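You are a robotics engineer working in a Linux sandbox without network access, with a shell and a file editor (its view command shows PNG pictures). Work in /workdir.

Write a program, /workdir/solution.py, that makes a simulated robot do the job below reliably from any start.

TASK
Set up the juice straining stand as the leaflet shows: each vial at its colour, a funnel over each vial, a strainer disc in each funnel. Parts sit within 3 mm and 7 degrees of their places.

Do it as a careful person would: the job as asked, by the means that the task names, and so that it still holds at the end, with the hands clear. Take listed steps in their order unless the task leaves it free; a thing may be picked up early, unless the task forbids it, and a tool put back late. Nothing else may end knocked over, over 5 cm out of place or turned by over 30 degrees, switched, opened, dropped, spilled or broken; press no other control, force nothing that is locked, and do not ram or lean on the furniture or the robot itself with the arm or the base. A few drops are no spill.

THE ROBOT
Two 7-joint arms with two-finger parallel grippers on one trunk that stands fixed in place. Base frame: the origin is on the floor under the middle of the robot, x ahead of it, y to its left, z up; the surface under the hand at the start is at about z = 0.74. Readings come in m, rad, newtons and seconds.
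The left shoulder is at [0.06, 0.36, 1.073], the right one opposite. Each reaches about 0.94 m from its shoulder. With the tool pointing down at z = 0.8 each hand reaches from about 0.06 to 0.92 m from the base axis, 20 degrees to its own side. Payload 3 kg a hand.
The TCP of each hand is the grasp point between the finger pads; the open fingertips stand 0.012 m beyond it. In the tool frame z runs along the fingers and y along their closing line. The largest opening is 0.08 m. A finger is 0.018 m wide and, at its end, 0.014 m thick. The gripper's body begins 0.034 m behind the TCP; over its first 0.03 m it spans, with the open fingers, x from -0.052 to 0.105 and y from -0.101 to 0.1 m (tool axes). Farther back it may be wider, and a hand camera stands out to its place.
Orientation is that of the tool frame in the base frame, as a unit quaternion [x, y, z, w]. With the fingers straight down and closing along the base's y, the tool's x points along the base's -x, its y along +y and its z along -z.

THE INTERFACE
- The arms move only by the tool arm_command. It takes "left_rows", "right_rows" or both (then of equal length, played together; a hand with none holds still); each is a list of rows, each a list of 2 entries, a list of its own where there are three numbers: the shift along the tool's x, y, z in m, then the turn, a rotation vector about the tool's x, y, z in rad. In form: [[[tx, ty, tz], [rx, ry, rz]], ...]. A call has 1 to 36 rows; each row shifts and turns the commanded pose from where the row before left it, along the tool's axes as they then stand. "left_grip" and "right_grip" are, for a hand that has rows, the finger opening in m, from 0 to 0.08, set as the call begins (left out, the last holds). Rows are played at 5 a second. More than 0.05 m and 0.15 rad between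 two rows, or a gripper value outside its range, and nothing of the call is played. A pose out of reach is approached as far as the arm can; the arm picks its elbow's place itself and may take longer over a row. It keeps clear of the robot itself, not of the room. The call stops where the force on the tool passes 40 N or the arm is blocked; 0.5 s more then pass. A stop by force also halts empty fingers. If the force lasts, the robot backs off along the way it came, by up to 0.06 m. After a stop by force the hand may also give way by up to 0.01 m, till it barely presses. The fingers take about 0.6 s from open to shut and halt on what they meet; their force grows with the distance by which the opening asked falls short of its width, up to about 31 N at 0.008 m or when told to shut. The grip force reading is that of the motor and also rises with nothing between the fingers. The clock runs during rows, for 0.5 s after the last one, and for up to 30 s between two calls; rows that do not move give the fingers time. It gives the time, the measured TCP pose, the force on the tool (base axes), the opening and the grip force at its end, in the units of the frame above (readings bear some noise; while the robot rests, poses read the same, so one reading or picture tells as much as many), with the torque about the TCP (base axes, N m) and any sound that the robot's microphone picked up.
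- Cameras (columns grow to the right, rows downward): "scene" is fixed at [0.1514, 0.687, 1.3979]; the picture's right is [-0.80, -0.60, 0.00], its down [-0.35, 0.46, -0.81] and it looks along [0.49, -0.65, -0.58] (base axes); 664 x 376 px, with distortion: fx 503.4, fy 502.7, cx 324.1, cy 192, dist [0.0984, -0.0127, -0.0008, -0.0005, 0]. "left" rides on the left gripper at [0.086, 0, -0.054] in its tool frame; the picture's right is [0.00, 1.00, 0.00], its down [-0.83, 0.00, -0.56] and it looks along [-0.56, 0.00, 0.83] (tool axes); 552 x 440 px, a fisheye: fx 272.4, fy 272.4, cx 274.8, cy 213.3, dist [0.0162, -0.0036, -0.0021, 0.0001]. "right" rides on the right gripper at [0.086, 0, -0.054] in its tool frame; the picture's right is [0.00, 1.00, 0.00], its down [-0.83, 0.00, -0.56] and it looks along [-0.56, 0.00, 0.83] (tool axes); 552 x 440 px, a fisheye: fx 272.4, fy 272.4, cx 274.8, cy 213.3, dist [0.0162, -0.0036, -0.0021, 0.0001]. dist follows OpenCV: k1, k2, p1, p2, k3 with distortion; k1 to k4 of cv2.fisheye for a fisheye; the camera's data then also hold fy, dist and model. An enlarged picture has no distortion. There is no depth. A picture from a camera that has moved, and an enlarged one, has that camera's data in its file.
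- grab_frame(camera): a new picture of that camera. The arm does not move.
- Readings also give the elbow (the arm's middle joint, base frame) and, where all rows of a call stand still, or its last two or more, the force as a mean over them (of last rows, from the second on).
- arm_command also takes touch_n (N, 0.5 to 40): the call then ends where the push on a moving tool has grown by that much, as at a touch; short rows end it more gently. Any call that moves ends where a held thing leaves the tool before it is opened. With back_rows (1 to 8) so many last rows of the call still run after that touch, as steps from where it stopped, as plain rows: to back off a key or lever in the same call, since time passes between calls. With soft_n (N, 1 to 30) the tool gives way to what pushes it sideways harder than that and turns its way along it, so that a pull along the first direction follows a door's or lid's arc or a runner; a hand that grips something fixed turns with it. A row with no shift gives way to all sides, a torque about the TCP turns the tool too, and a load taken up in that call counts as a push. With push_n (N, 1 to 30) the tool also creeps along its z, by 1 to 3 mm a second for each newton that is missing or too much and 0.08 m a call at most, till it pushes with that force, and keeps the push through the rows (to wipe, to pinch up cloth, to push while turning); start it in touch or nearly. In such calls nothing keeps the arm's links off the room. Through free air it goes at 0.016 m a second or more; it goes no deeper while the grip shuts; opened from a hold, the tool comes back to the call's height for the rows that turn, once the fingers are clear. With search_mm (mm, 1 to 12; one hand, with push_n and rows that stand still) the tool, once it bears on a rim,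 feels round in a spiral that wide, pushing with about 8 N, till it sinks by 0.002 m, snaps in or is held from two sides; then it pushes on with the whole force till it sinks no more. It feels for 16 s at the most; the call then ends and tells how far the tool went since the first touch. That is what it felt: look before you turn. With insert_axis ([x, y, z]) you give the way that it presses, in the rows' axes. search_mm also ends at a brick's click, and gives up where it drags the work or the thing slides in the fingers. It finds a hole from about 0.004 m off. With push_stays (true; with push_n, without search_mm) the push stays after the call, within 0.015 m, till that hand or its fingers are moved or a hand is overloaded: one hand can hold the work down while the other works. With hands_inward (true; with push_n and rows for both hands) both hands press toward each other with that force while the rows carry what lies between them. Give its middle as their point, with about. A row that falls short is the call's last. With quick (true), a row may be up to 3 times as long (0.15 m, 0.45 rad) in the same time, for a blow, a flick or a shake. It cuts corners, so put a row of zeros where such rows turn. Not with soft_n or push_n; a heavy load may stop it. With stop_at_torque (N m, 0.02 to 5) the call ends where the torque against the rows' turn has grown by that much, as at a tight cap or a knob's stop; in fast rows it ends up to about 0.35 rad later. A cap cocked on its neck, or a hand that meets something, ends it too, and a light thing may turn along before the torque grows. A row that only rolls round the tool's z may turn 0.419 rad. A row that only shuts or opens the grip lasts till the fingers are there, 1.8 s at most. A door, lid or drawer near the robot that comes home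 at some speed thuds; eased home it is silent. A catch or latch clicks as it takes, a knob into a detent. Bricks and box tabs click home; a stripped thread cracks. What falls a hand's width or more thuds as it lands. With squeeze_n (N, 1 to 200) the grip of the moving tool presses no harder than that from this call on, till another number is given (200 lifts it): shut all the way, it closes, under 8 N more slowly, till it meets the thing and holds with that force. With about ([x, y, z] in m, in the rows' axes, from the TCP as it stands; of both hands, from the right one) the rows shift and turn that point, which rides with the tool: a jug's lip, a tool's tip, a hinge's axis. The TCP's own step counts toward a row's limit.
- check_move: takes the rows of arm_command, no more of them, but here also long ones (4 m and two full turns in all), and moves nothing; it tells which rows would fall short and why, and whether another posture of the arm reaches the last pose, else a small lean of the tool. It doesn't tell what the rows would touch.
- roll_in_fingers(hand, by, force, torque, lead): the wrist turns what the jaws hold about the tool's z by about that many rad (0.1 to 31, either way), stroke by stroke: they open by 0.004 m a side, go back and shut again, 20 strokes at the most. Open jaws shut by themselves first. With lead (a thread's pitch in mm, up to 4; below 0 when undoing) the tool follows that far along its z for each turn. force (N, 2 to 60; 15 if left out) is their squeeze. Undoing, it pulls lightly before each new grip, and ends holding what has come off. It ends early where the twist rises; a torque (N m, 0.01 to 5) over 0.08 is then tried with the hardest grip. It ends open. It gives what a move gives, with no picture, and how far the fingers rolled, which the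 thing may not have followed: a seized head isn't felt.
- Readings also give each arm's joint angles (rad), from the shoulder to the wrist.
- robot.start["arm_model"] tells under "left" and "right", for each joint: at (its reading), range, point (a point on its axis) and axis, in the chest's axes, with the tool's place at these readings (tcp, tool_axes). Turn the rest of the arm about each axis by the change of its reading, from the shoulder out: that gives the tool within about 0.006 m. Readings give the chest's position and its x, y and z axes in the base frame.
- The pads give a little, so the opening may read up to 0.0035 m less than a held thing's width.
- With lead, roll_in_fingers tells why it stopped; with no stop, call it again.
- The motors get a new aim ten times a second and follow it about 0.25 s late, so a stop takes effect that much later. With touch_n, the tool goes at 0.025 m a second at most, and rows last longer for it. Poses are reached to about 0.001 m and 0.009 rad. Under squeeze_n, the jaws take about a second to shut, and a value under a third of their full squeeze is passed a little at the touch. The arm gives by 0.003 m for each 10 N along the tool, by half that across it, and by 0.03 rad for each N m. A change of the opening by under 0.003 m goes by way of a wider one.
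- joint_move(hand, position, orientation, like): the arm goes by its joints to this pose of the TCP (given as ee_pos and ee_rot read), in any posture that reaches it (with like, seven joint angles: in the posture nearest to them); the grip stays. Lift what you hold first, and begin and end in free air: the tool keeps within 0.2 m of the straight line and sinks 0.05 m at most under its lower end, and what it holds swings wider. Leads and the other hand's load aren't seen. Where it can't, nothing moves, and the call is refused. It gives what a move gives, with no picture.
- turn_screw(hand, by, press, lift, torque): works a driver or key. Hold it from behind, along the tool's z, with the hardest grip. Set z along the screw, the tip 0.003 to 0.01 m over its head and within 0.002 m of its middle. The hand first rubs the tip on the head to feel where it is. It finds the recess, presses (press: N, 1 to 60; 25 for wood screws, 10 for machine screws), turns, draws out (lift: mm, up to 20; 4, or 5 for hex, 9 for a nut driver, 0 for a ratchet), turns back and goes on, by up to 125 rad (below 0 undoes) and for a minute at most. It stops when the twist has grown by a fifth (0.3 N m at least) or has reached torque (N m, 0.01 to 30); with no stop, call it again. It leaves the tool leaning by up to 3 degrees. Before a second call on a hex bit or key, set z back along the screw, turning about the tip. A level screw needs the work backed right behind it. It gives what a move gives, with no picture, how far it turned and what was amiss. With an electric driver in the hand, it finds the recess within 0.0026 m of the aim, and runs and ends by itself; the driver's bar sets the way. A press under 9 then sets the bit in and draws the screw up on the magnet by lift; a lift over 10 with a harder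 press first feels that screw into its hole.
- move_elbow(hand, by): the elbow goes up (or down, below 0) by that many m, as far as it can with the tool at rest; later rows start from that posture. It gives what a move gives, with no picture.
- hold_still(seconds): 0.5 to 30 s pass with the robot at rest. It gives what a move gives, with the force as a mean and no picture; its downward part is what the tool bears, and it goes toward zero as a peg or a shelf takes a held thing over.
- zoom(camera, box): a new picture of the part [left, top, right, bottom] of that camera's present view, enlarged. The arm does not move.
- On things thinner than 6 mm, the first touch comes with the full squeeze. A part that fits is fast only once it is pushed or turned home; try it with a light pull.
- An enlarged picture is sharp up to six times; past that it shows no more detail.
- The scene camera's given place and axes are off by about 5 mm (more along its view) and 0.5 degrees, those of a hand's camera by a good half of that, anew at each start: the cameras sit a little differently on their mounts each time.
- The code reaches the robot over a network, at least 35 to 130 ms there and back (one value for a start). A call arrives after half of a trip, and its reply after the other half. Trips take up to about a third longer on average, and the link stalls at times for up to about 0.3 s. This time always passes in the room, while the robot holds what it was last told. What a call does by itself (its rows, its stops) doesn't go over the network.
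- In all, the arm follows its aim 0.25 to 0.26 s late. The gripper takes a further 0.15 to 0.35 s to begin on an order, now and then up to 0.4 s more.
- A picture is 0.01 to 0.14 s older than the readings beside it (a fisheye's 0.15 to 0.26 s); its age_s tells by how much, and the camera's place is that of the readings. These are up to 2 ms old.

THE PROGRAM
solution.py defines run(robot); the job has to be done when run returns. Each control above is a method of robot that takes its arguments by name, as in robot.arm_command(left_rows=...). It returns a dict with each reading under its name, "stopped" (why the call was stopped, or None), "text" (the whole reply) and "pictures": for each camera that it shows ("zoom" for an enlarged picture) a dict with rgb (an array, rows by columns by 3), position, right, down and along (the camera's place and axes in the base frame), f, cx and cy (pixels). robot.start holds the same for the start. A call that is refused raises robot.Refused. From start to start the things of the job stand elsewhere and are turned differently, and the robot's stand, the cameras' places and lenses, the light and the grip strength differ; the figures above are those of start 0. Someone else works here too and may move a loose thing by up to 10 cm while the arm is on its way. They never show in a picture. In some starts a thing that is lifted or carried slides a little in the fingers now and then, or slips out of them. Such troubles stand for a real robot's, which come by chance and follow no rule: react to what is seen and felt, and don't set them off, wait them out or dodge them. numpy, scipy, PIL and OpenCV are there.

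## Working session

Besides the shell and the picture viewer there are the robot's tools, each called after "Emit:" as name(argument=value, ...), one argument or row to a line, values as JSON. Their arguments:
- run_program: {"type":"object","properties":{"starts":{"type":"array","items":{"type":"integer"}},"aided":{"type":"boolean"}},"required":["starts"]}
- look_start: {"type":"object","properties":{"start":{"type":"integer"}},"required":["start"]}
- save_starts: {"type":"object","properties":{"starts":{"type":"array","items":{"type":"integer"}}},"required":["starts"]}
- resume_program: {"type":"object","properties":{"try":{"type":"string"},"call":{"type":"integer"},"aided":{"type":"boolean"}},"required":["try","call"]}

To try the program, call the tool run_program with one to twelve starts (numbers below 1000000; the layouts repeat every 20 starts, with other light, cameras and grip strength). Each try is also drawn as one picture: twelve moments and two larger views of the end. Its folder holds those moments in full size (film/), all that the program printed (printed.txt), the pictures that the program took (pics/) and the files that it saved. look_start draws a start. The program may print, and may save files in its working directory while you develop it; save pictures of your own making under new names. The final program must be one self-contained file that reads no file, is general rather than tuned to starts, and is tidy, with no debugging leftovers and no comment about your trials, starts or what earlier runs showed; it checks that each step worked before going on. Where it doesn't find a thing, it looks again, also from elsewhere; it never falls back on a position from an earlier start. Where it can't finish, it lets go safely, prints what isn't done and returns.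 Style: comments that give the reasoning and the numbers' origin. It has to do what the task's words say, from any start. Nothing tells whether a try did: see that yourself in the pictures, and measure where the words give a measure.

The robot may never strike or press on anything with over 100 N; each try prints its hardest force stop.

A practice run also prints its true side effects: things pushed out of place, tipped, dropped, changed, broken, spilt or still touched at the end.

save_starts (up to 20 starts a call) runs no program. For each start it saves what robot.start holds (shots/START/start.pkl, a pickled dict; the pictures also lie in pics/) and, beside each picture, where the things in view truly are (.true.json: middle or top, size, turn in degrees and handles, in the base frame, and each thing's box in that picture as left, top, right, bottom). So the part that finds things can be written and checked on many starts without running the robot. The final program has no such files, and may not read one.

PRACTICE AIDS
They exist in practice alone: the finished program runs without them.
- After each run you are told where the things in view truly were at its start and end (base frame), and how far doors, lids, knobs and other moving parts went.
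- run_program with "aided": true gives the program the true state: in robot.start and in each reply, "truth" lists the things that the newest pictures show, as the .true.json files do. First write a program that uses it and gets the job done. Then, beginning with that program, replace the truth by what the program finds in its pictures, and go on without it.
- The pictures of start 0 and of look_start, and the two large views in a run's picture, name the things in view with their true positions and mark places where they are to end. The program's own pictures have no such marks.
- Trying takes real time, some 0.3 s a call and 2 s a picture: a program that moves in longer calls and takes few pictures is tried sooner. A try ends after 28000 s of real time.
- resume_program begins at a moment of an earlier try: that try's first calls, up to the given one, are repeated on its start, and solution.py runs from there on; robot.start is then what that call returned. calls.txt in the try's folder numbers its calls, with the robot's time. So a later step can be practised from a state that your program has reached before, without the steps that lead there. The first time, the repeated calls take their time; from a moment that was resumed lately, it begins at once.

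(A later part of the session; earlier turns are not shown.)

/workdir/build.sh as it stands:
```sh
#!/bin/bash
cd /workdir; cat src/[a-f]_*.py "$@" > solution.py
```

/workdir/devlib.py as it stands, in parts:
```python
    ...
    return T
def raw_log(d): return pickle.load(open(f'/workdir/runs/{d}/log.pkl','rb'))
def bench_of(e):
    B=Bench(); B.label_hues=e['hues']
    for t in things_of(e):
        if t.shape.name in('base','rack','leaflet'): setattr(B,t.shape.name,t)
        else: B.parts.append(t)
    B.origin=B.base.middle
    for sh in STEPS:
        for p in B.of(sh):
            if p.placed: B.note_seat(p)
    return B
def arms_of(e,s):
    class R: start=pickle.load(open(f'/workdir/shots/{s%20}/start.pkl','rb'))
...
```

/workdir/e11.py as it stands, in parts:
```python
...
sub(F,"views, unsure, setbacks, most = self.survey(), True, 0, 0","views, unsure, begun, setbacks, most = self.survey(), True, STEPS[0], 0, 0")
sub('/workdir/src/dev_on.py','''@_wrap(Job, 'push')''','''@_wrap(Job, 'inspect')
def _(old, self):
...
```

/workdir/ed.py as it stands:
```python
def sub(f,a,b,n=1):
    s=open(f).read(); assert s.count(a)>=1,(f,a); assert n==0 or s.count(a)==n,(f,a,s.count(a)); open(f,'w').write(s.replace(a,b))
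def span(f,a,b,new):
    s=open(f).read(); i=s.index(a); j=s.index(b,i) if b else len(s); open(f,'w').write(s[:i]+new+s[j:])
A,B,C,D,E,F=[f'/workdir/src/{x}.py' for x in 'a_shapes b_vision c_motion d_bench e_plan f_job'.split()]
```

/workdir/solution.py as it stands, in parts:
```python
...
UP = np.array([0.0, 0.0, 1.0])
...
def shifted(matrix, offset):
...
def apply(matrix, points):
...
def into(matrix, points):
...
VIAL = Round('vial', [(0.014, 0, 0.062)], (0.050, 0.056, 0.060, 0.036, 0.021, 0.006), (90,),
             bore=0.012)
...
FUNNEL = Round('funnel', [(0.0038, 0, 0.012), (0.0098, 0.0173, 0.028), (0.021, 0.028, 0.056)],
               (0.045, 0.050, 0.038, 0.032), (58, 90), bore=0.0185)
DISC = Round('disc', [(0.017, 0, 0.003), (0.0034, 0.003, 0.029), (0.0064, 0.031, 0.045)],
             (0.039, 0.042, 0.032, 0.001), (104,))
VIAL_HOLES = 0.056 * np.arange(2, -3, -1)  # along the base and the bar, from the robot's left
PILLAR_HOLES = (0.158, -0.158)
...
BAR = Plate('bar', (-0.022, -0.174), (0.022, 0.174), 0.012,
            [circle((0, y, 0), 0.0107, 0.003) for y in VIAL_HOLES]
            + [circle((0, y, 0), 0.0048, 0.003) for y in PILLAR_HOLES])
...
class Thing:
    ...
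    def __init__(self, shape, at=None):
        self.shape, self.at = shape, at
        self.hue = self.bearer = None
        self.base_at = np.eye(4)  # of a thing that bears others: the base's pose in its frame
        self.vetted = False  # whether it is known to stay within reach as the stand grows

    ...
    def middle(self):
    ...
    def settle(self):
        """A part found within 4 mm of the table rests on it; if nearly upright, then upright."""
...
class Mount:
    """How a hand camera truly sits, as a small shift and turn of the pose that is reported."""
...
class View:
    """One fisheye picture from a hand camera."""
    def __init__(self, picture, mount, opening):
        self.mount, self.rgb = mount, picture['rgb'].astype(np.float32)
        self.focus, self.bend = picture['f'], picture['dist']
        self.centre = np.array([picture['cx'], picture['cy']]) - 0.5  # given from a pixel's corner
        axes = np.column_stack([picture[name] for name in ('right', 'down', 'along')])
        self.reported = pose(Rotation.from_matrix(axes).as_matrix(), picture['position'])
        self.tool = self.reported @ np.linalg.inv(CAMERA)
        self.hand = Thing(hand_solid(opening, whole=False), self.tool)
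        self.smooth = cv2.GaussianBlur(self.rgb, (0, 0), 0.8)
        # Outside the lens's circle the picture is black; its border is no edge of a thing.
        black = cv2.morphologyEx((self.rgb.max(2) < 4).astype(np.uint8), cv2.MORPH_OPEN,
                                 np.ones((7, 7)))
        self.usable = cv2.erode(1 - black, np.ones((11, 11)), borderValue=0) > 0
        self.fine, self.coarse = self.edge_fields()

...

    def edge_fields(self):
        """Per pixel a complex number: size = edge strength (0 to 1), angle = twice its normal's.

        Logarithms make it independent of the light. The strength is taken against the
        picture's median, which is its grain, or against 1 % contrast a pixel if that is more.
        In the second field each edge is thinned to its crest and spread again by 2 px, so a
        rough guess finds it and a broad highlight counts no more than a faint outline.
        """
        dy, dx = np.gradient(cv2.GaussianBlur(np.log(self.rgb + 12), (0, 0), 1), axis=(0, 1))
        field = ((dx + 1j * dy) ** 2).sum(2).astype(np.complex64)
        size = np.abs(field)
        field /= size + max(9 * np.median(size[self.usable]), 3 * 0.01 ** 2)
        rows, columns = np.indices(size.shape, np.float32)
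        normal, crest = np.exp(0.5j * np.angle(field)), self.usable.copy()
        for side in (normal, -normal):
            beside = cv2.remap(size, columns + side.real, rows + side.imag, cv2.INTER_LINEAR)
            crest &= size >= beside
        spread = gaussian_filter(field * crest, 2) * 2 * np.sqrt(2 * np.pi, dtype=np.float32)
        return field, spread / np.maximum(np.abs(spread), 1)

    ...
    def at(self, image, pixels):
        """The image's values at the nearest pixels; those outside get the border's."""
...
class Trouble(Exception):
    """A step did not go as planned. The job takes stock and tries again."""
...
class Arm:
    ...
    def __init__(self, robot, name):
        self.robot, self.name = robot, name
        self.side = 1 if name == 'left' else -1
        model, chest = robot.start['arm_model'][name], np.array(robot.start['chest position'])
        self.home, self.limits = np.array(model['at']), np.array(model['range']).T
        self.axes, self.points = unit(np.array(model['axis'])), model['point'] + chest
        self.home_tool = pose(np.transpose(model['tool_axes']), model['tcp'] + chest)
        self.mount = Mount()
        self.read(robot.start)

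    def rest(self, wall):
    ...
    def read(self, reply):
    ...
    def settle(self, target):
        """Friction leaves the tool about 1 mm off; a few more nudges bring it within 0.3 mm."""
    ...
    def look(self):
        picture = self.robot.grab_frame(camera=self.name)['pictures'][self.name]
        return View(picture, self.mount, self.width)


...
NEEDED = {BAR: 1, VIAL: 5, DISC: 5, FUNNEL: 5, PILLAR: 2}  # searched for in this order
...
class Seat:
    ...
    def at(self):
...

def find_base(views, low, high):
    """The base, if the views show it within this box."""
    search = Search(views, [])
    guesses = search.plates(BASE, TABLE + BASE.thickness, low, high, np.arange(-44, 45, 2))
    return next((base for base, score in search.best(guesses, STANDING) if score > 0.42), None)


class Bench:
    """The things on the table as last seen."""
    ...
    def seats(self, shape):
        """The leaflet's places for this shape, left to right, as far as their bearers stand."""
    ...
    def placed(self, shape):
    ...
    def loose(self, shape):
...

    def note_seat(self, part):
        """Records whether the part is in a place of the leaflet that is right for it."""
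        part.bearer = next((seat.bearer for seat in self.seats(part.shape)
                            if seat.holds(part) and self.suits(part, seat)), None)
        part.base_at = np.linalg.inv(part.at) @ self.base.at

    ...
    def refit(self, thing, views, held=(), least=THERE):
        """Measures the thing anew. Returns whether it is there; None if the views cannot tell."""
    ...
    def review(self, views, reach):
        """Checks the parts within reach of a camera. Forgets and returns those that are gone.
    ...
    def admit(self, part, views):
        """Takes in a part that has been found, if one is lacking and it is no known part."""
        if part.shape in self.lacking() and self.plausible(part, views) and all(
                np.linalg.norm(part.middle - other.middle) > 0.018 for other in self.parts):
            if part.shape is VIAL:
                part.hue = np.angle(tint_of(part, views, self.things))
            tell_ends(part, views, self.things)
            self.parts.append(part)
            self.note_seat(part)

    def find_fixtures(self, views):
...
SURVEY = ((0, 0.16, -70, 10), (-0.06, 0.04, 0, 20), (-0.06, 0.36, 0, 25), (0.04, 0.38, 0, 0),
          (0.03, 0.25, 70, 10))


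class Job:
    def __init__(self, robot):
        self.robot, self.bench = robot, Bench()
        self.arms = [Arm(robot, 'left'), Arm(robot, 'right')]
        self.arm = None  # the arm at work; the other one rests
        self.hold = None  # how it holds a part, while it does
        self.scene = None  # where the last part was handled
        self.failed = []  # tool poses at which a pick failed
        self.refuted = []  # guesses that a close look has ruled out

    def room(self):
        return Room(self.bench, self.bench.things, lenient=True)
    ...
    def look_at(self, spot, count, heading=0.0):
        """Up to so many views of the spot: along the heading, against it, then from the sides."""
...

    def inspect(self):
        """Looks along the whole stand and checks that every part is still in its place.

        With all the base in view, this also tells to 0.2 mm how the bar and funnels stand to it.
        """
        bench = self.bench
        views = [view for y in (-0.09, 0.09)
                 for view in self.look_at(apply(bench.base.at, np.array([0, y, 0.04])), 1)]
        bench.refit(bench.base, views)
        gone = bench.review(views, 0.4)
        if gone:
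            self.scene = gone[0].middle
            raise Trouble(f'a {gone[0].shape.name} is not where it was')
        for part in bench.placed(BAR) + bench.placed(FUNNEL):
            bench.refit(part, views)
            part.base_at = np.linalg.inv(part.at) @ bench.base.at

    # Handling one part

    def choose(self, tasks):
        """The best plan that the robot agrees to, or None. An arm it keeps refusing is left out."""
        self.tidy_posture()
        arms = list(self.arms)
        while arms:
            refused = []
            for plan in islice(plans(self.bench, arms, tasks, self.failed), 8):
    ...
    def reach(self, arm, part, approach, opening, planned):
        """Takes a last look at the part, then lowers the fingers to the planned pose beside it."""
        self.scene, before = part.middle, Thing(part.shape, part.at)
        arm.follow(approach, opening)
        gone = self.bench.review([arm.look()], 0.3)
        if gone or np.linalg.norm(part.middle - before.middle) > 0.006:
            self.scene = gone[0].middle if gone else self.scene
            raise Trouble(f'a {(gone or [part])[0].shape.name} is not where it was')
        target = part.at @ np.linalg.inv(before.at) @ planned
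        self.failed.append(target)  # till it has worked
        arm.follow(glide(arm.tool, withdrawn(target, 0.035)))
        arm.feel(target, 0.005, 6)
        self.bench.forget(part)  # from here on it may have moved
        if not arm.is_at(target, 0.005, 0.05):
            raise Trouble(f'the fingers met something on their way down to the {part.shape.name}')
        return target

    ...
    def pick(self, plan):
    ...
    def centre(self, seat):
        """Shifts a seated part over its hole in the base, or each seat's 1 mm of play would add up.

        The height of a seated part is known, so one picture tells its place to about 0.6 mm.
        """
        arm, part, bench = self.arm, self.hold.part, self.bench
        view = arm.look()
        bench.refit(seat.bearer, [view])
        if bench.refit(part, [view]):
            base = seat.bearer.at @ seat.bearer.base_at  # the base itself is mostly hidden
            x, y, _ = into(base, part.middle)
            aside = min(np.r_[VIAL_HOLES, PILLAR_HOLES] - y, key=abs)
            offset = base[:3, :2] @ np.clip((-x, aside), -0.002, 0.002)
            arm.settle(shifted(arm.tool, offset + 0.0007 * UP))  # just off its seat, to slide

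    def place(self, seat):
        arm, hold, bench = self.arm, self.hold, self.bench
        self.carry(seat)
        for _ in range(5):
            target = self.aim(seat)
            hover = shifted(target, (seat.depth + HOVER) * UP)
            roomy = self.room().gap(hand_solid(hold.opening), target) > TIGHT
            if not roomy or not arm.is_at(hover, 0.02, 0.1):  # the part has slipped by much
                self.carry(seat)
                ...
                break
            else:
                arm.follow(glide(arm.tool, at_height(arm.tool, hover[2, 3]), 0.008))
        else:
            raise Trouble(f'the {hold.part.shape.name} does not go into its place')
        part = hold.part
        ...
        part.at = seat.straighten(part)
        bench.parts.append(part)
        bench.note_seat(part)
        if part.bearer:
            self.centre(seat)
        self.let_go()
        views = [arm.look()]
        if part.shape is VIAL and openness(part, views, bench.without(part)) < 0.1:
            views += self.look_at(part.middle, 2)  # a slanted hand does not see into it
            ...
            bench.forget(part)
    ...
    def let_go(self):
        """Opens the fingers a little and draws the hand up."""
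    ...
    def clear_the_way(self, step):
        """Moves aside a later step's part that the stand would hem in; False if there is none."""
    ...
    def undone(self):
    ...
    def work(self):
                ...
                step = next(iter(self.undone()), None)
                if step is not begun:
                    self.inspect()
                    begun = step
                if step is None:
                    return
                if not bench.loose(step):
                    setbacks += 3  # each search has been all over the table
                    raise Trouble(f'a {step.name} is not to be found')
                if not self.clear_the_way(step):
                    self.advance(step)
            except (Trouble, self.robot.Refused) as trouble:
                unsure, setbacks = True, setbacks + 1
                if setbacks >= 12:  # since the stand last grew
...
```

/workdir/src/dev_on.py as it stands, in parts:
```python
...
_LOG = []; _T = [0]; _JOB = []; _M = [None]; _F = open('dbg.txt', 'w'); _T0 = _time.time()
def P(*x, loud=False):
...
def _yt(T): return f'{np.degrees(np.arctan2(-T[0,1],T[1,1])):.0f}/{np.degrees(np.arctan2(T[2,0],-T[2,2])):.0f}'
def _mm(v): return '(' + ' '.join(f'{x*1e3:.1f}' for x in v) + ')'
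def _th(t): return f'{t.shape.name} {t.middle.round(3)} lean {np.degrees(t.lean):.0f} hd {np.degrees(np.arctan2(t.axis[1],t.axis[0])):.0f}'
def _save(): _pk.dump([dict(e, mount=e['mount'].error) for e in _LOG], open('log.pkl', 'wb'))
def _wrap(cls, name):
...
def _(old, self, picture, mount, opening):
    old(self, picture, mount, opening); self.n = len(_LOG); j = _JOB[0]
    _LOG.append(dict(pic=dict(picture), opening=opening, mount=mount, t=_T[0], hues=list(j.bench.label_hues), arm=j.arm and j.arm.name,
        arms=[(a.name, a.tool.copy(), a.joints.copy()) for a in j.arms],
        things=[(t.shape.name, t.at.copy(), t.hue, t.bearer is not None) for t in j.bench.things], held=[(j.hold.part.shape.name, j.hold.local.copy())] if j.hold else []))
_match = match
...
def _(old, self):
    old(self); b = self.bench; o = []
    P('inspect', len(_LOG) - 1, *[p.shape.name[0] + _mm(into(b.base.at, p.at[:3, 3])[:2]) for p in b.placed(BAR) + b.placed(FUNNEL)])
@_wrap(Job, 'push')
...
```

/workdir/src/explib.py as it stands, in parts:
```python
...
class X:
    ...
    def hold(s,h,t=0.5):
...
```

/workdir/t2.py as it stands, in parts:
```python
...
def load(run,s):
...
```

```bash
cd /workdir; cat src/e_plan.py
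```

```text
# ---------------------------------------------------------------------------------------------
# Planning

FINGER_GAP = 0.006  # between each open finger and the part: twice the arm's and the camera's error
TIGHT, ROOMY = 0.003, 0.012  # the least distance to other things at a grip, and on the way
SAG = 0.008  # more room under a carried part, which may slide down in the fingers
HOVER = ROOMY + SAG + 0.001  # from so far above the rim of its seat a part is aimed
LOOKOUT = TABLE + 0.21  # at this height the hand passes over all parts
LYING = np.radians(12)  # a part that leans less is straightened by the closing pads
TILTS = (0, 10, -10, 20, -20, 30, -30, 38, -38, 45, -45, 52, -52, 60, -60)
STEEPEST = 68  # degrees of tilt; beyond that the wrist comes down to the things on the table


class Room:
    """Tells how far a hand, an arm or a carried part stays from all the rest.

    A plan under way has to survive new measurements, so then it is lenient: it adds 2 mm to
    every distance and lets the joints come nearer to their stops.
    """

    def __init__(self, bench, things, lenient=False):
        self.bench, self.things = bench, things
        self.slack, self.margin = (0.002, 0.06) if lenient else (0.0, 0.15)
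        self.clouds, self.wall = [thing.cloud for thing in things], bench.wall
        self.lows = np.array([cloud.min(0) for cloud in self.clouds]) - ROOMY
        self.highs = np.array([cloud.max(0) for cloud in self.clouds]) + ROOMY

    def gap(self, solid, at, floor=TABLE + 0.001):
        """The distance to the nearest thing, or ROOMY if that is more; 0 if under the floor."""
        corners = apply(at, solid.corners)
        low, high = corners.min(0), corners.max(0)
        if low[2] + self.slack < floor:
            return 0.0
        gap = low[1] - self.wall - 0.008
        for i in np.flatnonzero(((self.lows < high) & (self.highs > low)).all(1)):
            local = into(at, self.clouds[i])
            local = local[(np.abs(local - solid.ball) < solid.extent + ROOMY).all(1)]
            if len(local):
                gap = min(gap, solid.distance(local).min())
                if isinstance(self.things[i].shape, Plate):  # its points lie further apart
                    gap = min(gap, self.things[i].distance(corners).min())
            if gap < -0.002:
                break
        return min(ROOMY, gap + self.slack)

    def cost(self, hand, tool):
        """Small for a roomy pose with the fingers straight down; endless if it is too tight."""
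        tilt = np.degrees(np.arccos(np.clip(-tool[2, 2], -1, 1)))
        gap = self.gap(hand, tool) if tilt < STEEPEST else 0
        if gap <= TIGHT:
            return np.inf
        return 3 * ((ROOMY - gap) / (ROOMY - TIGHT)) ** 2 + (tilt / 45) ** 2

    def admits(self, arm, joints, path):
        """The joint angles at the end of the path if the arm can follow it freely, else None."""
        foreseen = arm.foresee(joints, path, self.margin)
        if foreseen:
            joints, limbs = foreseen
            gap = min(limbs[..., 1].min() - self.wall - ROOMY, limbs[..., 2].min() - TABLE,
                      *(thing.distance(limbs).min() for thing in self.things))
            elbow_gaps = limbs[:, 0, 1] - self.wall
            if (gap + 4 * self.slack > arm.LIMB_RADIUS
                    and elbow_gaps.min() + 4 * self.slack > min(arm.ELBOW_RADIUS, elbow_gaps[0])):
                return joints
        return None

    def route(self, arm, joints, start, end, hand, load=None, floor=TABLE + ROOMY):
        """A path that rises, crosses as low as is roomy and sinks, with the joints at its end.

        From or to a pose high up it crosses on a slope, as the reach is shorter up there. Far
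        out the hand cannot turn, so then it may have to draw back 0.12 m for that.
        load: a carried part's shape and its pose in the tool frame.
        """
        def roomy(tool):
            return self.gap(hand, tool, floor) >= ROOMY and (
                not load or self.gap(load[0], shifted(tool @ load[1], -SAG * UP), floor) >= ROOMY)

        backs = np.array([0.12 * unit((arm.points[0] - tool[:3, 3]) * [1, 1, 0])
                          * (arm.stretch(tool) > 0.65) for tool in (start, end)])
        least = min(TIGHT, self.gap(hand, start) - 0.001)  # it may start in a tight spot
        for draw_back, long_way in product((False, True)[:1 + backs.any()], (False, True)):
            for rise in (0, 0.015, 0.03, 0.045, 0.06, 0.08, 0.11, 0.15, 0.2):
                height = min(max(start[2, 3], end[2, 3]), LOOKOUT) + rise
                a, b = (at_height(tool, max(height, tool[2, 3])) for tool in (start, end))
                c, d = map(shifted, (a, b), draw_back * backs)
                # A repeated pose is a still row, which keeps the arm from cutting the corner.
                across = glide(a, c) + glide(c, d, long_way=long_way) + glide(d, b)
                if not all(map(roomy, across)):
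                    continue
                up, down = glide(start, a), glide(b, end)
                if (all(self.gap(hand, tool) > least for tool in up)
                        and all(self.gap(hand, tool) > TIGHT for tool in down)):
                    low = [low_way(start, [a] + across, roomy)] if load else []
                    for path in low + [up + across]:
                        if (arrived := self.admits(arm, joints, path + down)) is not None:
                            return path + down, arrived
                break
        return None


def low_way(start, across, roomy):
    """A path from start below this crossing, which begins 0.04 m up and rises only where it must.

    Parts stand within 0.04 m of the table's edge, and one that falls from high up bounces far.
    """
    path, height = [start], start[2, 3] + 0.04
    for tool, ahead in zip(across, across[1:]):
        while height < tool[2, 3] and not all(roomy(at_height(near, height - SAG))
                                              for near in (tool, ahead)):
            height += 0.012
        path += glide(path[-1], at_height(tool, min(height, tool[2, 3])), 0.03)
    return path[1:] + glide(path[-1], across[-1])


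def cheapest(options, count):
    """So many of the options, which are tuples that begin with a cost, if that is finite."""
    return sorted((option for option in options if np.isfinite(option[0])),
                  key=lambda option: option[0])[:count]


def swing_between(a, b):
    """The angle between the closing lines of a tool pose and of one or many others."""
    return abs(np.angle((b[..., 0, 1] + 1j * b[..., 1, 1]) / complex(*a[:2, 1])))


class Hold:
    """A way to hold a part: the tool's pose in the part's frame, and the part's width there."""

    def __init__(self, part, local, width):
        self.part, self.local, self.width = part, local, width
        self.opening = min(OPEN, width + 2 * FINGER_GAP)
        self.stuck = False  # whether the part has failed to go to a spare seat as well

    def fits(self):
        """Whether the open hand goes round the part without touching it."""
        cloud = into(self.local, self.part.shape.cloud)
        return hand_solid(self.opening).distance(cloud).min() > TIGHT

    def least_tilt(self, seat):
        """Of the hand with the part in this seat, in degrees."""
        slant, lean = np.arccos(np.clip([-self.local[2, 2], seat.local[2, 2]], -1, 1))
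        return np.degrees(abs(slant - lean))

    def deliveries(self, room, seat):
        """The tool poses with the part in this seat that are not too tight, with their costs."""
        hand = hand_solid(self.opening)
        tools = [at @ self.local for at in spins(self.part.shape, seat.at)]
        return [(cost, tool) for tool in tools if np.isfinite(cost := room.cost(hand, tool))]

    def carry(self, room, arm, joints, start, seat, deliveries):
        """The path from start to above the seat, by the best delivery that works, or None."""
        hand, load = hand_solid(self.width), (self.part.shape, np.linalg.inv(self.local))
        options = [(cost + 0.2 * swing_between(start, tool) + strain(arm, tool), tool)
                   for cost, tool in deliveries]
        for _, place in cheapest(options, 8):
            hover = shifted(place, (seat.depth + HOVER) * UP)
            routed = room.route(arm, joints, start, hover, hand, load)
            if routed and room.admits(arm, routed[1], glide(hover, place)) is not None:
                return routed[0]
        return None


def strain(arm, tool):
    """A cost for working with the arm nearly straight (0.72 m) or nearly folded (0.21 m), or so
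    far across to the other side that it comes near the trunk."""
    stretch, across = arm.stretch(tool), -arm.side * tool[1, 3]
    if not 0.225 < stretch < 0.716 or across > 0.33:
        return np.inf
    return (max(0, stretch - 0.64, 0.29 - stretch) / 0.05) ** 2 + (max(0, across - 0.15) / 0.1) ** 2


def resemblance(tool, others):
    return sum(distance(tool, other) < 0.02 and angle_between(tool, other) < 0.4
               for other in others)


def holds_of(part):
    """Yields a hold's cost, the least that a pick adds to it, the hold and its picks."""
    shape, lean = part.shape, np.degrees(part.lean)
    if isinstance(shape, Plate):
        groups, lifts = [(0, 0, [frame]) for frame in spins(shape, part.at)], (0, 0.004)
    elif np.sin(part.lean) < np.sin(LYING):  # upright or upside down
        groups, lifts = [(0, 180 * round(lean / 180), spins(shape, part.at))], (0,)
    else:  # only a nearly level closing line gets a finger to each side
        lifts = (0, 0.004, 0.008)
        level = turn(np.arctan2(part.axis[1], part.axis[0]) * UP) @ turn([0, part.lean, 0])
        groups = [(abs(roll) / 12, side, [pose(level @ turn(np.radians(spin + roll) * UP),
                                               part.at[:3, 3])])
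                  for spin, side in ((0, lean), (180, -lean)) for roll in (0, 10, -10, 20, -20)]
    for rank, (spot, width) in enumerate(shape.grips):
        hand = hand_solid(Hold(part, None, width).opening)
        for (cost, side, frames), tilt in product(groups, TILTS):
            rotation = tool_turn(90 if isinstance(shape, Plate) else 0, tilt - side)
            local = pose(rotation, spot - PAD_MIDDLE * rotation[:, 2])
            # Near the table the pads go as far above their place as keeps the hand off it.
            least = max(0, TABLE + 0.0015 - apply(frames[0] @ local, hand.corners)[:, 2].min())
            for lift in [least + extra for extra in lifts if least + extra < 0.0085]:
                picks = [shifted(frame @ local, lift * UP) for frame in frames]
                hold = Hold(part, np.linalg.inv(frames[0]) @ picks[0], width)
                yield cost + 0.25 * rank + lift / 0.004, (tilt / 45) ** 2, hold, picks


class Plan:
    """How one arm takes one part to one seat."""

    LOOK = 0.05  # above the pick, the camera has the part and its neighbours in clear view

    def __init__(self, arm, hold, pick, seat, deliveries, cost):
        self.arm, self.hold, self.pick, self.seat = arm, hold, pick, seat
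        self.deliveries, self.cost = deliveries, cost
        self.approach = self.path = self.draw = self.gap = None

    def works(self, room):
        """Works out the paths and tells whether they are all free."""
        arm, part, hand = self.arm, self.hold.part, hand_solid(self.hold.opening)
        above = withdrawn(self.pick, self.LOOK)
        down = glide(above, self.pick, 0.01)
        self.gap = min(room.gap(hand, tool) for tool in down)
        whole = Room(room.bench, room.things + [part])
        if self.gap <= TIGHT or any(whole.gap(hand, tool) <= TIGHT for tool in down):
            return False
        routed = whole.route(arm, arm.joints, arm.tool, above, hand)
        self.draw = self.way_out(room)
        if not routed or self.draw is None:
            return False
        drawn = shifted(self.pick, self.draw)
        down += glide(self.pick, drawn)
        joints = room.admits(arm, routed[1], down)
        carry = joints is not None and self.hold.carry(room, arm, joints, drawn, self.seat,
                                                       self.deliveries)
        if carry:
            self.approach, self.path = routed[0], routed[0] + down + carry
        return bool(carry)

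    def way_out(self, room):
        """How the part has to be drawn out from under or between things before it can rise."""
        part, hand = self.hold.part, hand_solid(self.hold.width)
        if np.sin(part.lean) < np.sin(LYING):  # it may stand in a hole; only what is above counts
            overhead = np.vstack(room.clouds)
            overhead = overhead[overhead[:, 2] > part.cloud[:, 2].max()]
            covered = any(np.any(part.distance(overhead - rise * UP) < 0)
                          for rise in np.arange(0.01, 0.06, 0.01))
            return None if covered else np.zeros(3)
        near = [thing for thing in room.things if thing.distance(part.cloud).min() < 0.06]

        def gaps(offsets):
            points = np.vstack([part.cloud + offset for offset in offsets])
            return np.array([thing.distance(points).min() for thing in near])

        allowed = np.minimum(gaps([0]), 0.001) - 0.0005  # it may touch what it leans on already
        ways = [turn(np.radians(veer) * UP) @ unit(part.axis * [1, 1, 0])
                for veer in (0, 45, -45, 90, -90, 180)] + [part.axis * np.sign(part.axis[2])]
        for length, way, rise in product((0, 0.006, 0.012, 0.024, 0.036), ways, (0.002, 0.008)):
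            draw = length * way + rise * UP
            if (np.all(gaps(np.linspace(0, 1, 7)[:, None] * draw) > allowed)
                    and np.all(gaps(draw + np.arange(0, 0.05, 0.004)[:, None] * UP) > 0.002)
                    and room.gap(hand, shifted(self.pick, draw)) > TIGHT):
                return draw
        return None


def plans(bench, arms, tasks, failed=(), tries=120, budget=np.inf):
    """Yields workable plans for any of the tasks, which are pairs of part and seat, best first.

    A pick costs more for each of the failed ones that it resembles.
    """
    rooms = {part: Room(bench, bench.without(part)) for part, _ in tasks}
    holds = [(cost + seat.cost + least + (tilt / 45) ** 2, cost + seat.cost, hold, picks, seat)
             for part in rooms for cost, least, hold, picks in holds_of(part)
             for seat in (seat for other, seat in tasks if other is part)
             if (tilt := hold.least_tilt(seat)) < STEEPEST]
    holds = sorted((entry for entry in holds if entry[0] < budget), key=lambda entry: entry[0])
    waiting, known = [], {}
    for i, (_, cost, hold, picks, seat) in enumerate(holds):
        room, hand = rooms[hold.part], hand_solid(hold.opening)
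        if hold not in known:
            known[hold] = [(extra + 2 * resemblance(pick, failed), pick) for pick in picks
                           if np.isfinite(extra := room.cost(hand, pick))]
        picks = known[hold] if known[hold] and hold.fits() else []
        key = seat, hold.local.round(4).tobytes()
        if picks and key not in known:
            known[key] = hold.deliveries(room, seat)
        if picks and known[key]:
            tools = np.array([tool for _, tool in known[key]])
            for arm in arms:
                there = np.array([extra + strain(arm, tool) for extra, tool in known[key]])
                for extra, pick in picks:
                    travel = 0.1 * swing_between(pick, arm.tool) + 0.8 * distance(arm.tool, pick)
                    total = (cost + extra + strain(arm, pick) + travel
                             + min(there + 0.2 * swing_between(pick, tools)))
                    if np.isfinite(total):
                        waiting.append(Plan(arm, hold, pick, seat, known[key], total))
        # A plan is tried once no hold that is still to come can give a better one.
        bound = holds[i + 1][0] if i + 1 < len(holds) else np.inf
        waiting.sort(key=lambda plan: -plan.cost)
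        while waiting and waiting[-1].cost <= bound and tries:
            plan, tries = waiting.pop(), tries - 1
            if plan.works(rooms[plan.hold.part]):
                yield plan
        if not tries:
            return


def can_be_picked(room, arms, part):
    """A quick test, which leaves out the ways there and back."""
    return any(np.isfinite(min(strain(arm, pick) for arm in arms))
               and room.gap(hand_solid(hold.opening), pick) > TIGHT and hold.fits()
               for _, _, hold, picks in holds_of(part) for pick in picks)


def stepping_stones(bench, arms, part, lying):
    """Yields spare seats from which the part can go on: to its place or, if it lies, upright."""
    others = [other for other in bench.parts if other is not part]
    for seat in bench.spare_seats(part, lying):
        ghost = copy(part)
        ghost.at = seat.at
        later = bench.as_built_up_to(ghost, others)
        tasks = later.tasks([ghost])
        for spare in later.spare_seats(ghost)[:3] if lying else ():
            spare.cost = 2.0  # one more move
            tasks.append((ghost, spare))
        if onward := next(plans(later, arms, tasks, tries=8, budget=6), None):
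            seat.cost = onward.cost
            yield seat


def hindrance(room, arms, part):
    """How far the part's good grips are out of easy reach, plus 0.02 m if the hand lacks room."""
    picks = [(max(0, min(abs(arm.stretch(pick) - 0.47) for arm in arms) - 0.215), hold, pick)
             for cost, _, hold, picks in holds_of(part) if cost < 1.2 and hold.fits()
             for pick in picks]
    least = min((excess for excess, _, _ in picks), default=0) + 0.02
    for excess, hold, pick in picks:
        if excess < least and room.gap(hand_solid(hold.opening), pick) > 2 * TIGHT:
            least = excess
    return least


def push_lengths(room, arms, part, way):
    """Useful lengths of a push this way, each with the hindrance that is left after it.

    The part may stop short, so what is left 0.02 m earlier counts half. A round part turns and
    rolls, so only a cylinder is pushed far, along its axis; a push that promises nothing may help.
    """
    (low, high), cloud = room.bench.area, part.cloud
    low, high = np.minimum(low + 0.03, cloud.min(0)[:2]), np.maximum(high - 0.03, cloud.max(0)[:2])
    allowed = [min(thing.distance(cloud).min(), 0) - 0.002 for thing in room.things]
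    left, lengths = [hindrance(room, arms, part)] * 2, []
    to_beat = left[0] - 0.002
    straight = part.shape is BAR or part.shape in (VIAL, PILLAR) and abs(way @ part.axis) > 0.95
    for length in np.arange(1, 26 if straight else 9) / 100:
        moved = cloud + length * way
        if (np.any(moved[:, :2] < low - 0.001) or np.any(moved[:, :2] > high + 0.001) or any(
                thing.distance(moved).min() < gap for thing, gap in zip(room.things, allowed))):
            break
        left.append(hindrance(room, arms, Thing(part.shape, shifted(part.at, length * way))))
        remains = (left[-1] + left[-3]) / 2
        if remains < to_beat or length == 0.03 and part.shape is not BAR:
            lengths.append((length, remains))
            to_beat = min(to_beat, remains - 0.002)
        if length >= 0.03 and not remains:
            break
    return lengths


def push_starts(part, heading):
    """Yields a cost and a pose of the closed hand, 5 mm behind the part and low on it."""
    hand, cloud, (way, across, _) = hand_solid(0), part.cloud, turn(heading * UP).T
    middle = (cloud.min(0) + cloud.max(0)) / 2
    for veer, tilt, rise, aside in product(range(0, 360, 15), (0, 12, -12, 22, -22, 35, 50),
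                                           (0, 0.007, 0.014, 0.021), (0, -0.01, 0.01)):
        tool = pose(tool_turn(np.degrees(heading) + veer, tilt))
        height = cloud[:, 2].min() + 0.003 + rise - apply(tool, hand.corners)[:, 2].min()
        tool[:3, 3] = *(middle + aside * across - 0.008 * tool[:3, 2])[:2], height
        if height + 0.012 * tool[2, 2] < middle[2] + 0.003:  # or the tips would ride over it
            back = 0.25
            while back > 0 and (gap := hand.distance(into(tool, cloud + back * way)).min()) > 0.005:
                back -= gap - 0.004
            if back > 0:  # a flat side of the fingers pushes straightest
                cost = 100 * (rise + abs(aside)) + 3 * np.sin(np.radians(2 * veer)) ** 2
                yield cost, shifted(tool, -back * way)


def pushes(bench, arms, part, failed):
    """Yields ways to push a part to where it is easier to pick up: arm, approach, start and end.

    It goes straight only if pushed at its middle, along or across its length; the rest cost more.
    """
    room, whole, hand = Room(bench, bench.without(part)), Room(bench, bench.things), hand_solid(0)
    along, options = np.angle(complex(*part.at[:2, 1 if isinstance(part.shape, Plate) else 2])), []
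    for hour in range(12):
        heading = along + hour * np.pi / 6
        way = turn(heading * UP)[:, 0]
        lengths, starts = push_lengths(room, arms, part, way), []
        for cost, start in push_starts(part, heading) if lengths else ():
            cost += room.cost(hand, start) + 3 * resemblance(start, failed) + 2 * (hour % 3 > 0)
            starts += [(cost + strain(arm, start) / 2 + distance(arm.tool, start), arm, start)
                       for arm in arms]
        for (cost, arm, start), (length, left) in product(cheapest(starts, 40), lengths):
            end = shifted(start, (length + 0.005) * way)
            cost += (room.cost(hand, end) + strain(arm, end)) / 2 + 10 * length + 250 * left
            options.append((cost, arm, start, end))
    for _, arm, start, end in cheapest(options, 200):
        above = shifted(start, Plan.LOOK * UP)
        down = glide(above, start, 0.01)
        stroke = glide(start, end, 0.01) + glide(end, shifted(end, Plan.LOOK * UP), 0.01)
        if (all(whole.gap(hand, tool) > TIGHT for tool in down)
                and all(room.gap(hand, tool) > TIGHT for tool in stroke)):
            routed = whole.route(arm, arm.joints, arm.tool, above, hand)
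            if routed and room.admits(arm, routed[1], down + stroke) is not None:
                yield arm, routed[0], start, end
```

```bash
cd /workdir; cp -r src src_v6; cat > e15.py <<'EOF'
from ed import *
sub(B,"""        self.mount, self.rgb = mount, picture['rgb'].astype(np.float32)
""","""        self.mount, rgb = mount, picture['rgb'].astype(np.float32)
""")
sub(B,"cv2.GaussianBlur(self.rgb, (0, 0), 0.8)","cv2.GaussianBlur(rgb, (0, 0), 0.8)")
sub(B,"""        black = cv2.morphologyEx((self.rgb.max(2) < 4).astype(np.uint8), cv2.MORPH_OPEN,
                                 np.ones((7, 7)))
""","""        black = cv2.morphologyEx((rgb.max(2) < 4).astype(np.uint8), cv2.MORPH_OPEN, np.ones((7, 7)))
""")
sub(B,"self.edge_fields()","self.edge_fields(rgb)")
sub(B,"def edge_fields(self):","def edge_fields(self, rgb):")
sub(B,"np.log(self.rgb + 12)","np.log(rgb + 12)")
sub(C,"""        self.mount = Mount()
""","""        self.mount = Mount()
        self.bias = np.zeros(3)  # a reading of the tool's place less its place by the camera's data
""")
sub(C,"""        return View(picture, self.mount, self.width)
""","""        view = View(picture, self.mount, self.width)
        self.bias = (self.tool - view.tool)[:3, 3]
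        return view
""")
sub(D,'''def find_base(views, low, high):''','''def off_centre(part, base_at):
    """How far a part in the stand is beside its hole in a base with this pose, as a vector."""
    x, y, _ = into(base_at, part.middle)
    return base_at[:3, :2] @ (x, min(y - np.r_[VIAL_HOLES, PILLAR_HOLES], key=abs))


def find_base(views, low, high):''')
span(F,"    def inspect(self):","    # Handling one part",'''    def inspect(self):
        """Looks along the whole stand and checks that every part is still in its place.

        With all the base in view, this also tells how the upper parts stand to it. A view is
        surest across its line of sight, so for these there are two more from the stand's ends.
        """
        bench = self.bench
        upper = bench.placed(BAR) + bench.placed(FUNNEL) + bench.placed(DISC)
        sights = [(-0.09, 0), (0.09, 0)]
        if bench.placed(FUNNEL):
            sights = [(0, np.pi / 2), *sights, (0, -np.pi / 2)]
        views = [view for y, heading in sights
                 for view in self.look_at(apply(bench.base.at, np.array([0, y, 0.04])), 1, heading)]
        bench.refit(bench.base, views)
        gone = bench.review(views, 0.4)
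        if gone:
            self.scene = gone[0].middle
            raise Trouble(f'a {gone[0].shape.name} is not where it was')
        for part in upper:
            bench.refit(part, views)
            part.base_at = np.linalg.inv(part.at) @ bench.base.at

''')
sub(F,"""        target = part.at @ np.linalg.inv(before.at) @ planned
""","""        target = shifted(part.at @ np.linalg.inv(before.at) @ planned, arm.bias)
""")
span(F,"            base = seat.bearer.at @ seat.bearer.base_at","    def place(self, seat):",'''            base_at = seat.bearer.at @ seat.bearer.base_at  # the base itself is mostly hidden
            offset = np.clip(off_centre(part, base_at), -0.002, 0.002)
            arm.settle(shifted(arm.tool, SLIDING - offset))

    def true_up(self):
        """Grips a disc again that has come to rest too far aside, and shifts it over its hole.

        With three seats under it a disc may be 3.2 mm off; all other parts have 1.7 mm of play
        at most. Half of the 3 mm that are allowed is let pass. False if no disc was shifted.
        """
        bench = self.bench
        for seat, part in product(bench.seats(DISC), bench.placed(DISC)):
            offset = off_centre(part, bench.base.at)
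            if seat.bearer is part.bearer and np.linalg.norm(offset) > 0.0015 and part.shifts < 2:
                part.shifts += 1
                if plan := self.choose([(part, seat)]):
                    self.pick(plan)
                    arm = plan.arm
                    part.at = shifted(part.at, -offset)
                    arm.settle(shifted(part.at @ plan.hold.local, SLIDING + arm.bias))
                    self.release(seat)
                    return True
        return False

''')
span(F,"        bench.parts.append(part)\n        bench.note_seat(part)\n        if part.bearer:","        views = [arm.look()]\n        if part.shape is VIAL",'''        bench.take_in(part)
        if part.bearer:
            self.centre(seat)
        self.release(seat)

    def release(self, seat):
        """Lets go of the part in its seat and sees that it stays there, the right way up."""
        arm, part, bench = self.arm, self.hold.part, self.bench
        self.let_go()
''')
sub(F,"""                    arm.settle(shifted(part.at @ plan.hold.local, SLIDING + arm.bias))
""","""                    arm.settle(shifted(part.at @ plan.hold.local, SLIDING + arm.bias))
                    bench.take_in(part)
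""")
span(D,"    def note_seat(self, part):","        part.bearer = next(",'''    def take_in(self, part):
        """Records the part, and whether it is in a place of the leaflet that is right for it."""
        self.parts.append(part)
''')
sub(D,"""            self.parts.append(part)
            self.note_seat(part)
""","""            self.take_in(part)
""")
sub(A,"""        self.vetted = False""","""        self.shifts = 0  # how often it has been gripped again in its seat
        self.vetted = False""")
sub(F,"""          (0.03, 0.25, 70, 10))
""","""          (0.03, 0.25, 70, 10))
SLIDING = 0.0007 * UP  # a part is shifted in its seat so far off the floor
""")
sub(F,"""                if step is None:
                    return
                if not bench.loose(step):
""","""                if step is None:
                    while self.true_up():
                        self.inspect()
                    return
                if not bench.loose(step):
""")
EOF
python e15.py; ./build.sh; awk 'length>100' solution.py; python lint.py solution.py; grep -n "note_seat\|\.rgb" *.py src/*.py | grep -v "^t[0-9]\|^e[0-9]\|^g[0-9]"
```

```text
unused def run
2302 lines
devlib.py:11:    im=cv2.resize(np.clip(v.rgb[...,::-1]*(150/np.percentile(v.rgb,80)),0,255).astype(np.uint8),None,fx=k,fy=k,interpolation=cv2.INTER_CUBIC)
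devlib.py:54:            if p.placed: B.note_seat(p)
geo.py:7:        s.rgb=pic['rgb']; s.img=cv2.GaussianBlur(pic['rgb'].astype(np.float32),(0,0),0.8)
geo.py:59:    im=cv2.resize(v.rgb[:,:,::-1],None,fx=k,fy=k,interpolation=cv2.INTER_CUBIC); im=np.clip(im*1.5,0,255).astype(np.uint8)
mc.py:14:            T=B.tasks(B.loose(sh)); T.sort(key=lambda t:-t[0].lean.round(0)); p,seat=T[0 if T[0][0].lean>.3 else rng.integers(len(T))]; p.at=seat.at; B.note_seat(p)
mv.py:9:        p=s.plan.hold.part; p.at=seat.at; s.bench.note_seat(p); s.log.append('seat' if p.bearer else 'lay' if p.lean>.3 else 'spare'); s.arms=arms_for(s.n,s.bench,s.plan.arm.side)
mv.py:20:            T=B.tasks(B.loose(sh)); T.sort(key=lambda t:-t[0].lean.round(0)); p,seat=T[0 if T[0][0].lean>.3 else rng.integers(len(T))]; p.at=seat.at; B.note_seat(p)
```

```bash
cd /workdir; cat > e16.py <<'EOF'
from ed import *
sub(A,"""        self.shifts = 0  # how often it has been gripped again in its seat
""","")
span(F,"    def true_up(self):","    def place(self, seat):",'''    def true_up(self):
        """Grips the discs again that came to rest too far aside, and shifts each over its hole.

        With three seats under it a disc may be 3.2 mm off; all other parts have 1.7 mm of play
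        at most. Half of the 3 mm that are allowed is let pass. False if no disc was shifted.
        """
        bench, before = self.bench, self.regrips
        for seat, part in product(bench.seats(DISC), bench.placed(DISC)):
            offset = off_centre(part, bench.base.at)
            if (seat.bearer is part.bearer and np.linalg.norm(offset) > 0.0015
                    and self.regrips < 2 * NEEDED[DISC] and (plan := self.choose([(part, seat)]))):
                self.regrips += 1
                self.pick(plan)
                part.at = shifted(part.at, -offset)
                plan.arm.settle(shifted(part.at @ plan.hold.local, SLIDING + plan.arm.bias))
                bench.take_in(part)
                self.release(seat)
        return self.regrips > before

''')
sub(F,"""        self.refuted = []  # guesses that a close look has ruled out
""","""        self.refuted = []  # guesses that a close look has ruled out
        self.regrips = 0  # of discs in their funnels
""")
sub(F,"""                if step is not begun:
                    self.inspect()
                    begun = step
                if step is None:
                    while self.true_up():
                        self.inspect()
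                    return
                if not bench.loose(step):
                    setbacks += 3  # each search has been all over the table
                    raise Trouble(f'a {step.name} is not to be found')
                if not self.clear_the_way(step):
""","""                if step is not begun or step is None:
                    self.inspect()
                    begun = step
                if step is None:
                    if not self.true_up():
                        return
                elif not bench.loose(step):
                    setbacks += 3  # each search has been all over the table
                    raise Trouble(f'a {step.name} is not to be found')
                elif not self.clear_the_way(step):
""")
G='/workdir/src/dev_on.py'
sub(G,"""def _save(): _pk.dump([dict(e, mount=e['mount'].error) for e in _LOG], open('log.pkl', 'wb'))""","""_L = open('log.pkl', 'wb')
def _save(): _L.flush()""")
sub(G,"""    _LOG.append(dict(pic=dict(picture), opening=opening, mount=mount,""","""    _LOG.append(0); _pk.dump(dict(pic=dict(picture), opening=opening, mount=mount.error, cam=[a.mount for a in j.arms].index(mount),""")
sub(G,"""if j.hold else []))""","""if j.hold else []), _L)""")
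sub(G,"""    old(self); b = self.bench; o = []
    P('inspect', len(_LOG) - 1, *[p.shape.name[0] + _mm(into(b.base.at, p.at[:3, 3])[:2]) for p in b.placed(BAR) + b.placed(FUNNEL)])""",
"""    n = len(_LOG); old(self); b = self.bench
    P('inspect', n, len(_LOG), *[p.shape.name[0] + _mm(off_centre(p, b.base.at)[:2]) for s in (BAR, FUNNEL, DISC) for p in sorted(b.placed(s), key=lambda p: -p.middle[1])], loud=bool(b.placed(DISC)))""")
sub('/workdir/devlib.py',"def raw_log(d): return pickle.load(open(f'/workdir/runs/{d}/log.pkl','rb'))","""def raw_log(d):
    f=open(f'/workdir/runs/{d}/log.pkl','rb'); L=[]
    try:
        while 1: L.append(pickle.load(f))
    except Exception: pass
    if isinstance(L[0],list): return L[0]
    m={e['cam']:e['mount'] for e in L}
    for e in L: e['mount']=m[e['cam']]
    return L
def _note(B,p): B.parts.remove(p); B.take_in(p)
Bench.note_seat=_note
View.rgb=property(lambda v:v.smooth)""")
EOF
python e16.py
cat > src/dev_extra.py <<'EOF'

@_wrap(Job, 'finish')
def _(old, self):
    b = self.bench
    if not self.undone():
        for y, h in ((.09, 180), (-.09, 180), (.1, -90), (-.1, 90)):
            v = self.look_at(apply(b.base.at, np.array([0, y, 0.04])), 1, np.radians(h)); P('extra', y, h, [(x.n, _yt(x.tool), into(b.base.at, x.eye).round(3)) for x in v])
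        for y in (-.08, .08):
            v = self.look_at(apply(b.base.at, np.array([0.13, y, 0.04])), 1); P('extra', y, 'over', [(x.n, _yt(x.tool), into(b.base.at, x.eye).round(3)) for x in v])
    old(self)
    for c in ('scene', 'left', 'right'):
        for t in self.robot.grab_frame(camera=c).get('truth', []): P('TRUTH', t)
EOF
./build.sh; awk 'length>100' solution.py; python lint.py solution.py; ./build.sh src/dev_on.py src/dev_extra.py; python -c "import ast;ast.parse(open('solution.py').read())"
(while true; do echo $(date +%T) $(free -m | awk '/Mem/{print $3}') $(ps -eo rss,cmd --sort=-rss | awk 'NR==2{print $1}'); sleep 30; done > /tmp/mem.txt 2>&1 &) 
```

```text
unused def run
2299 lines
```

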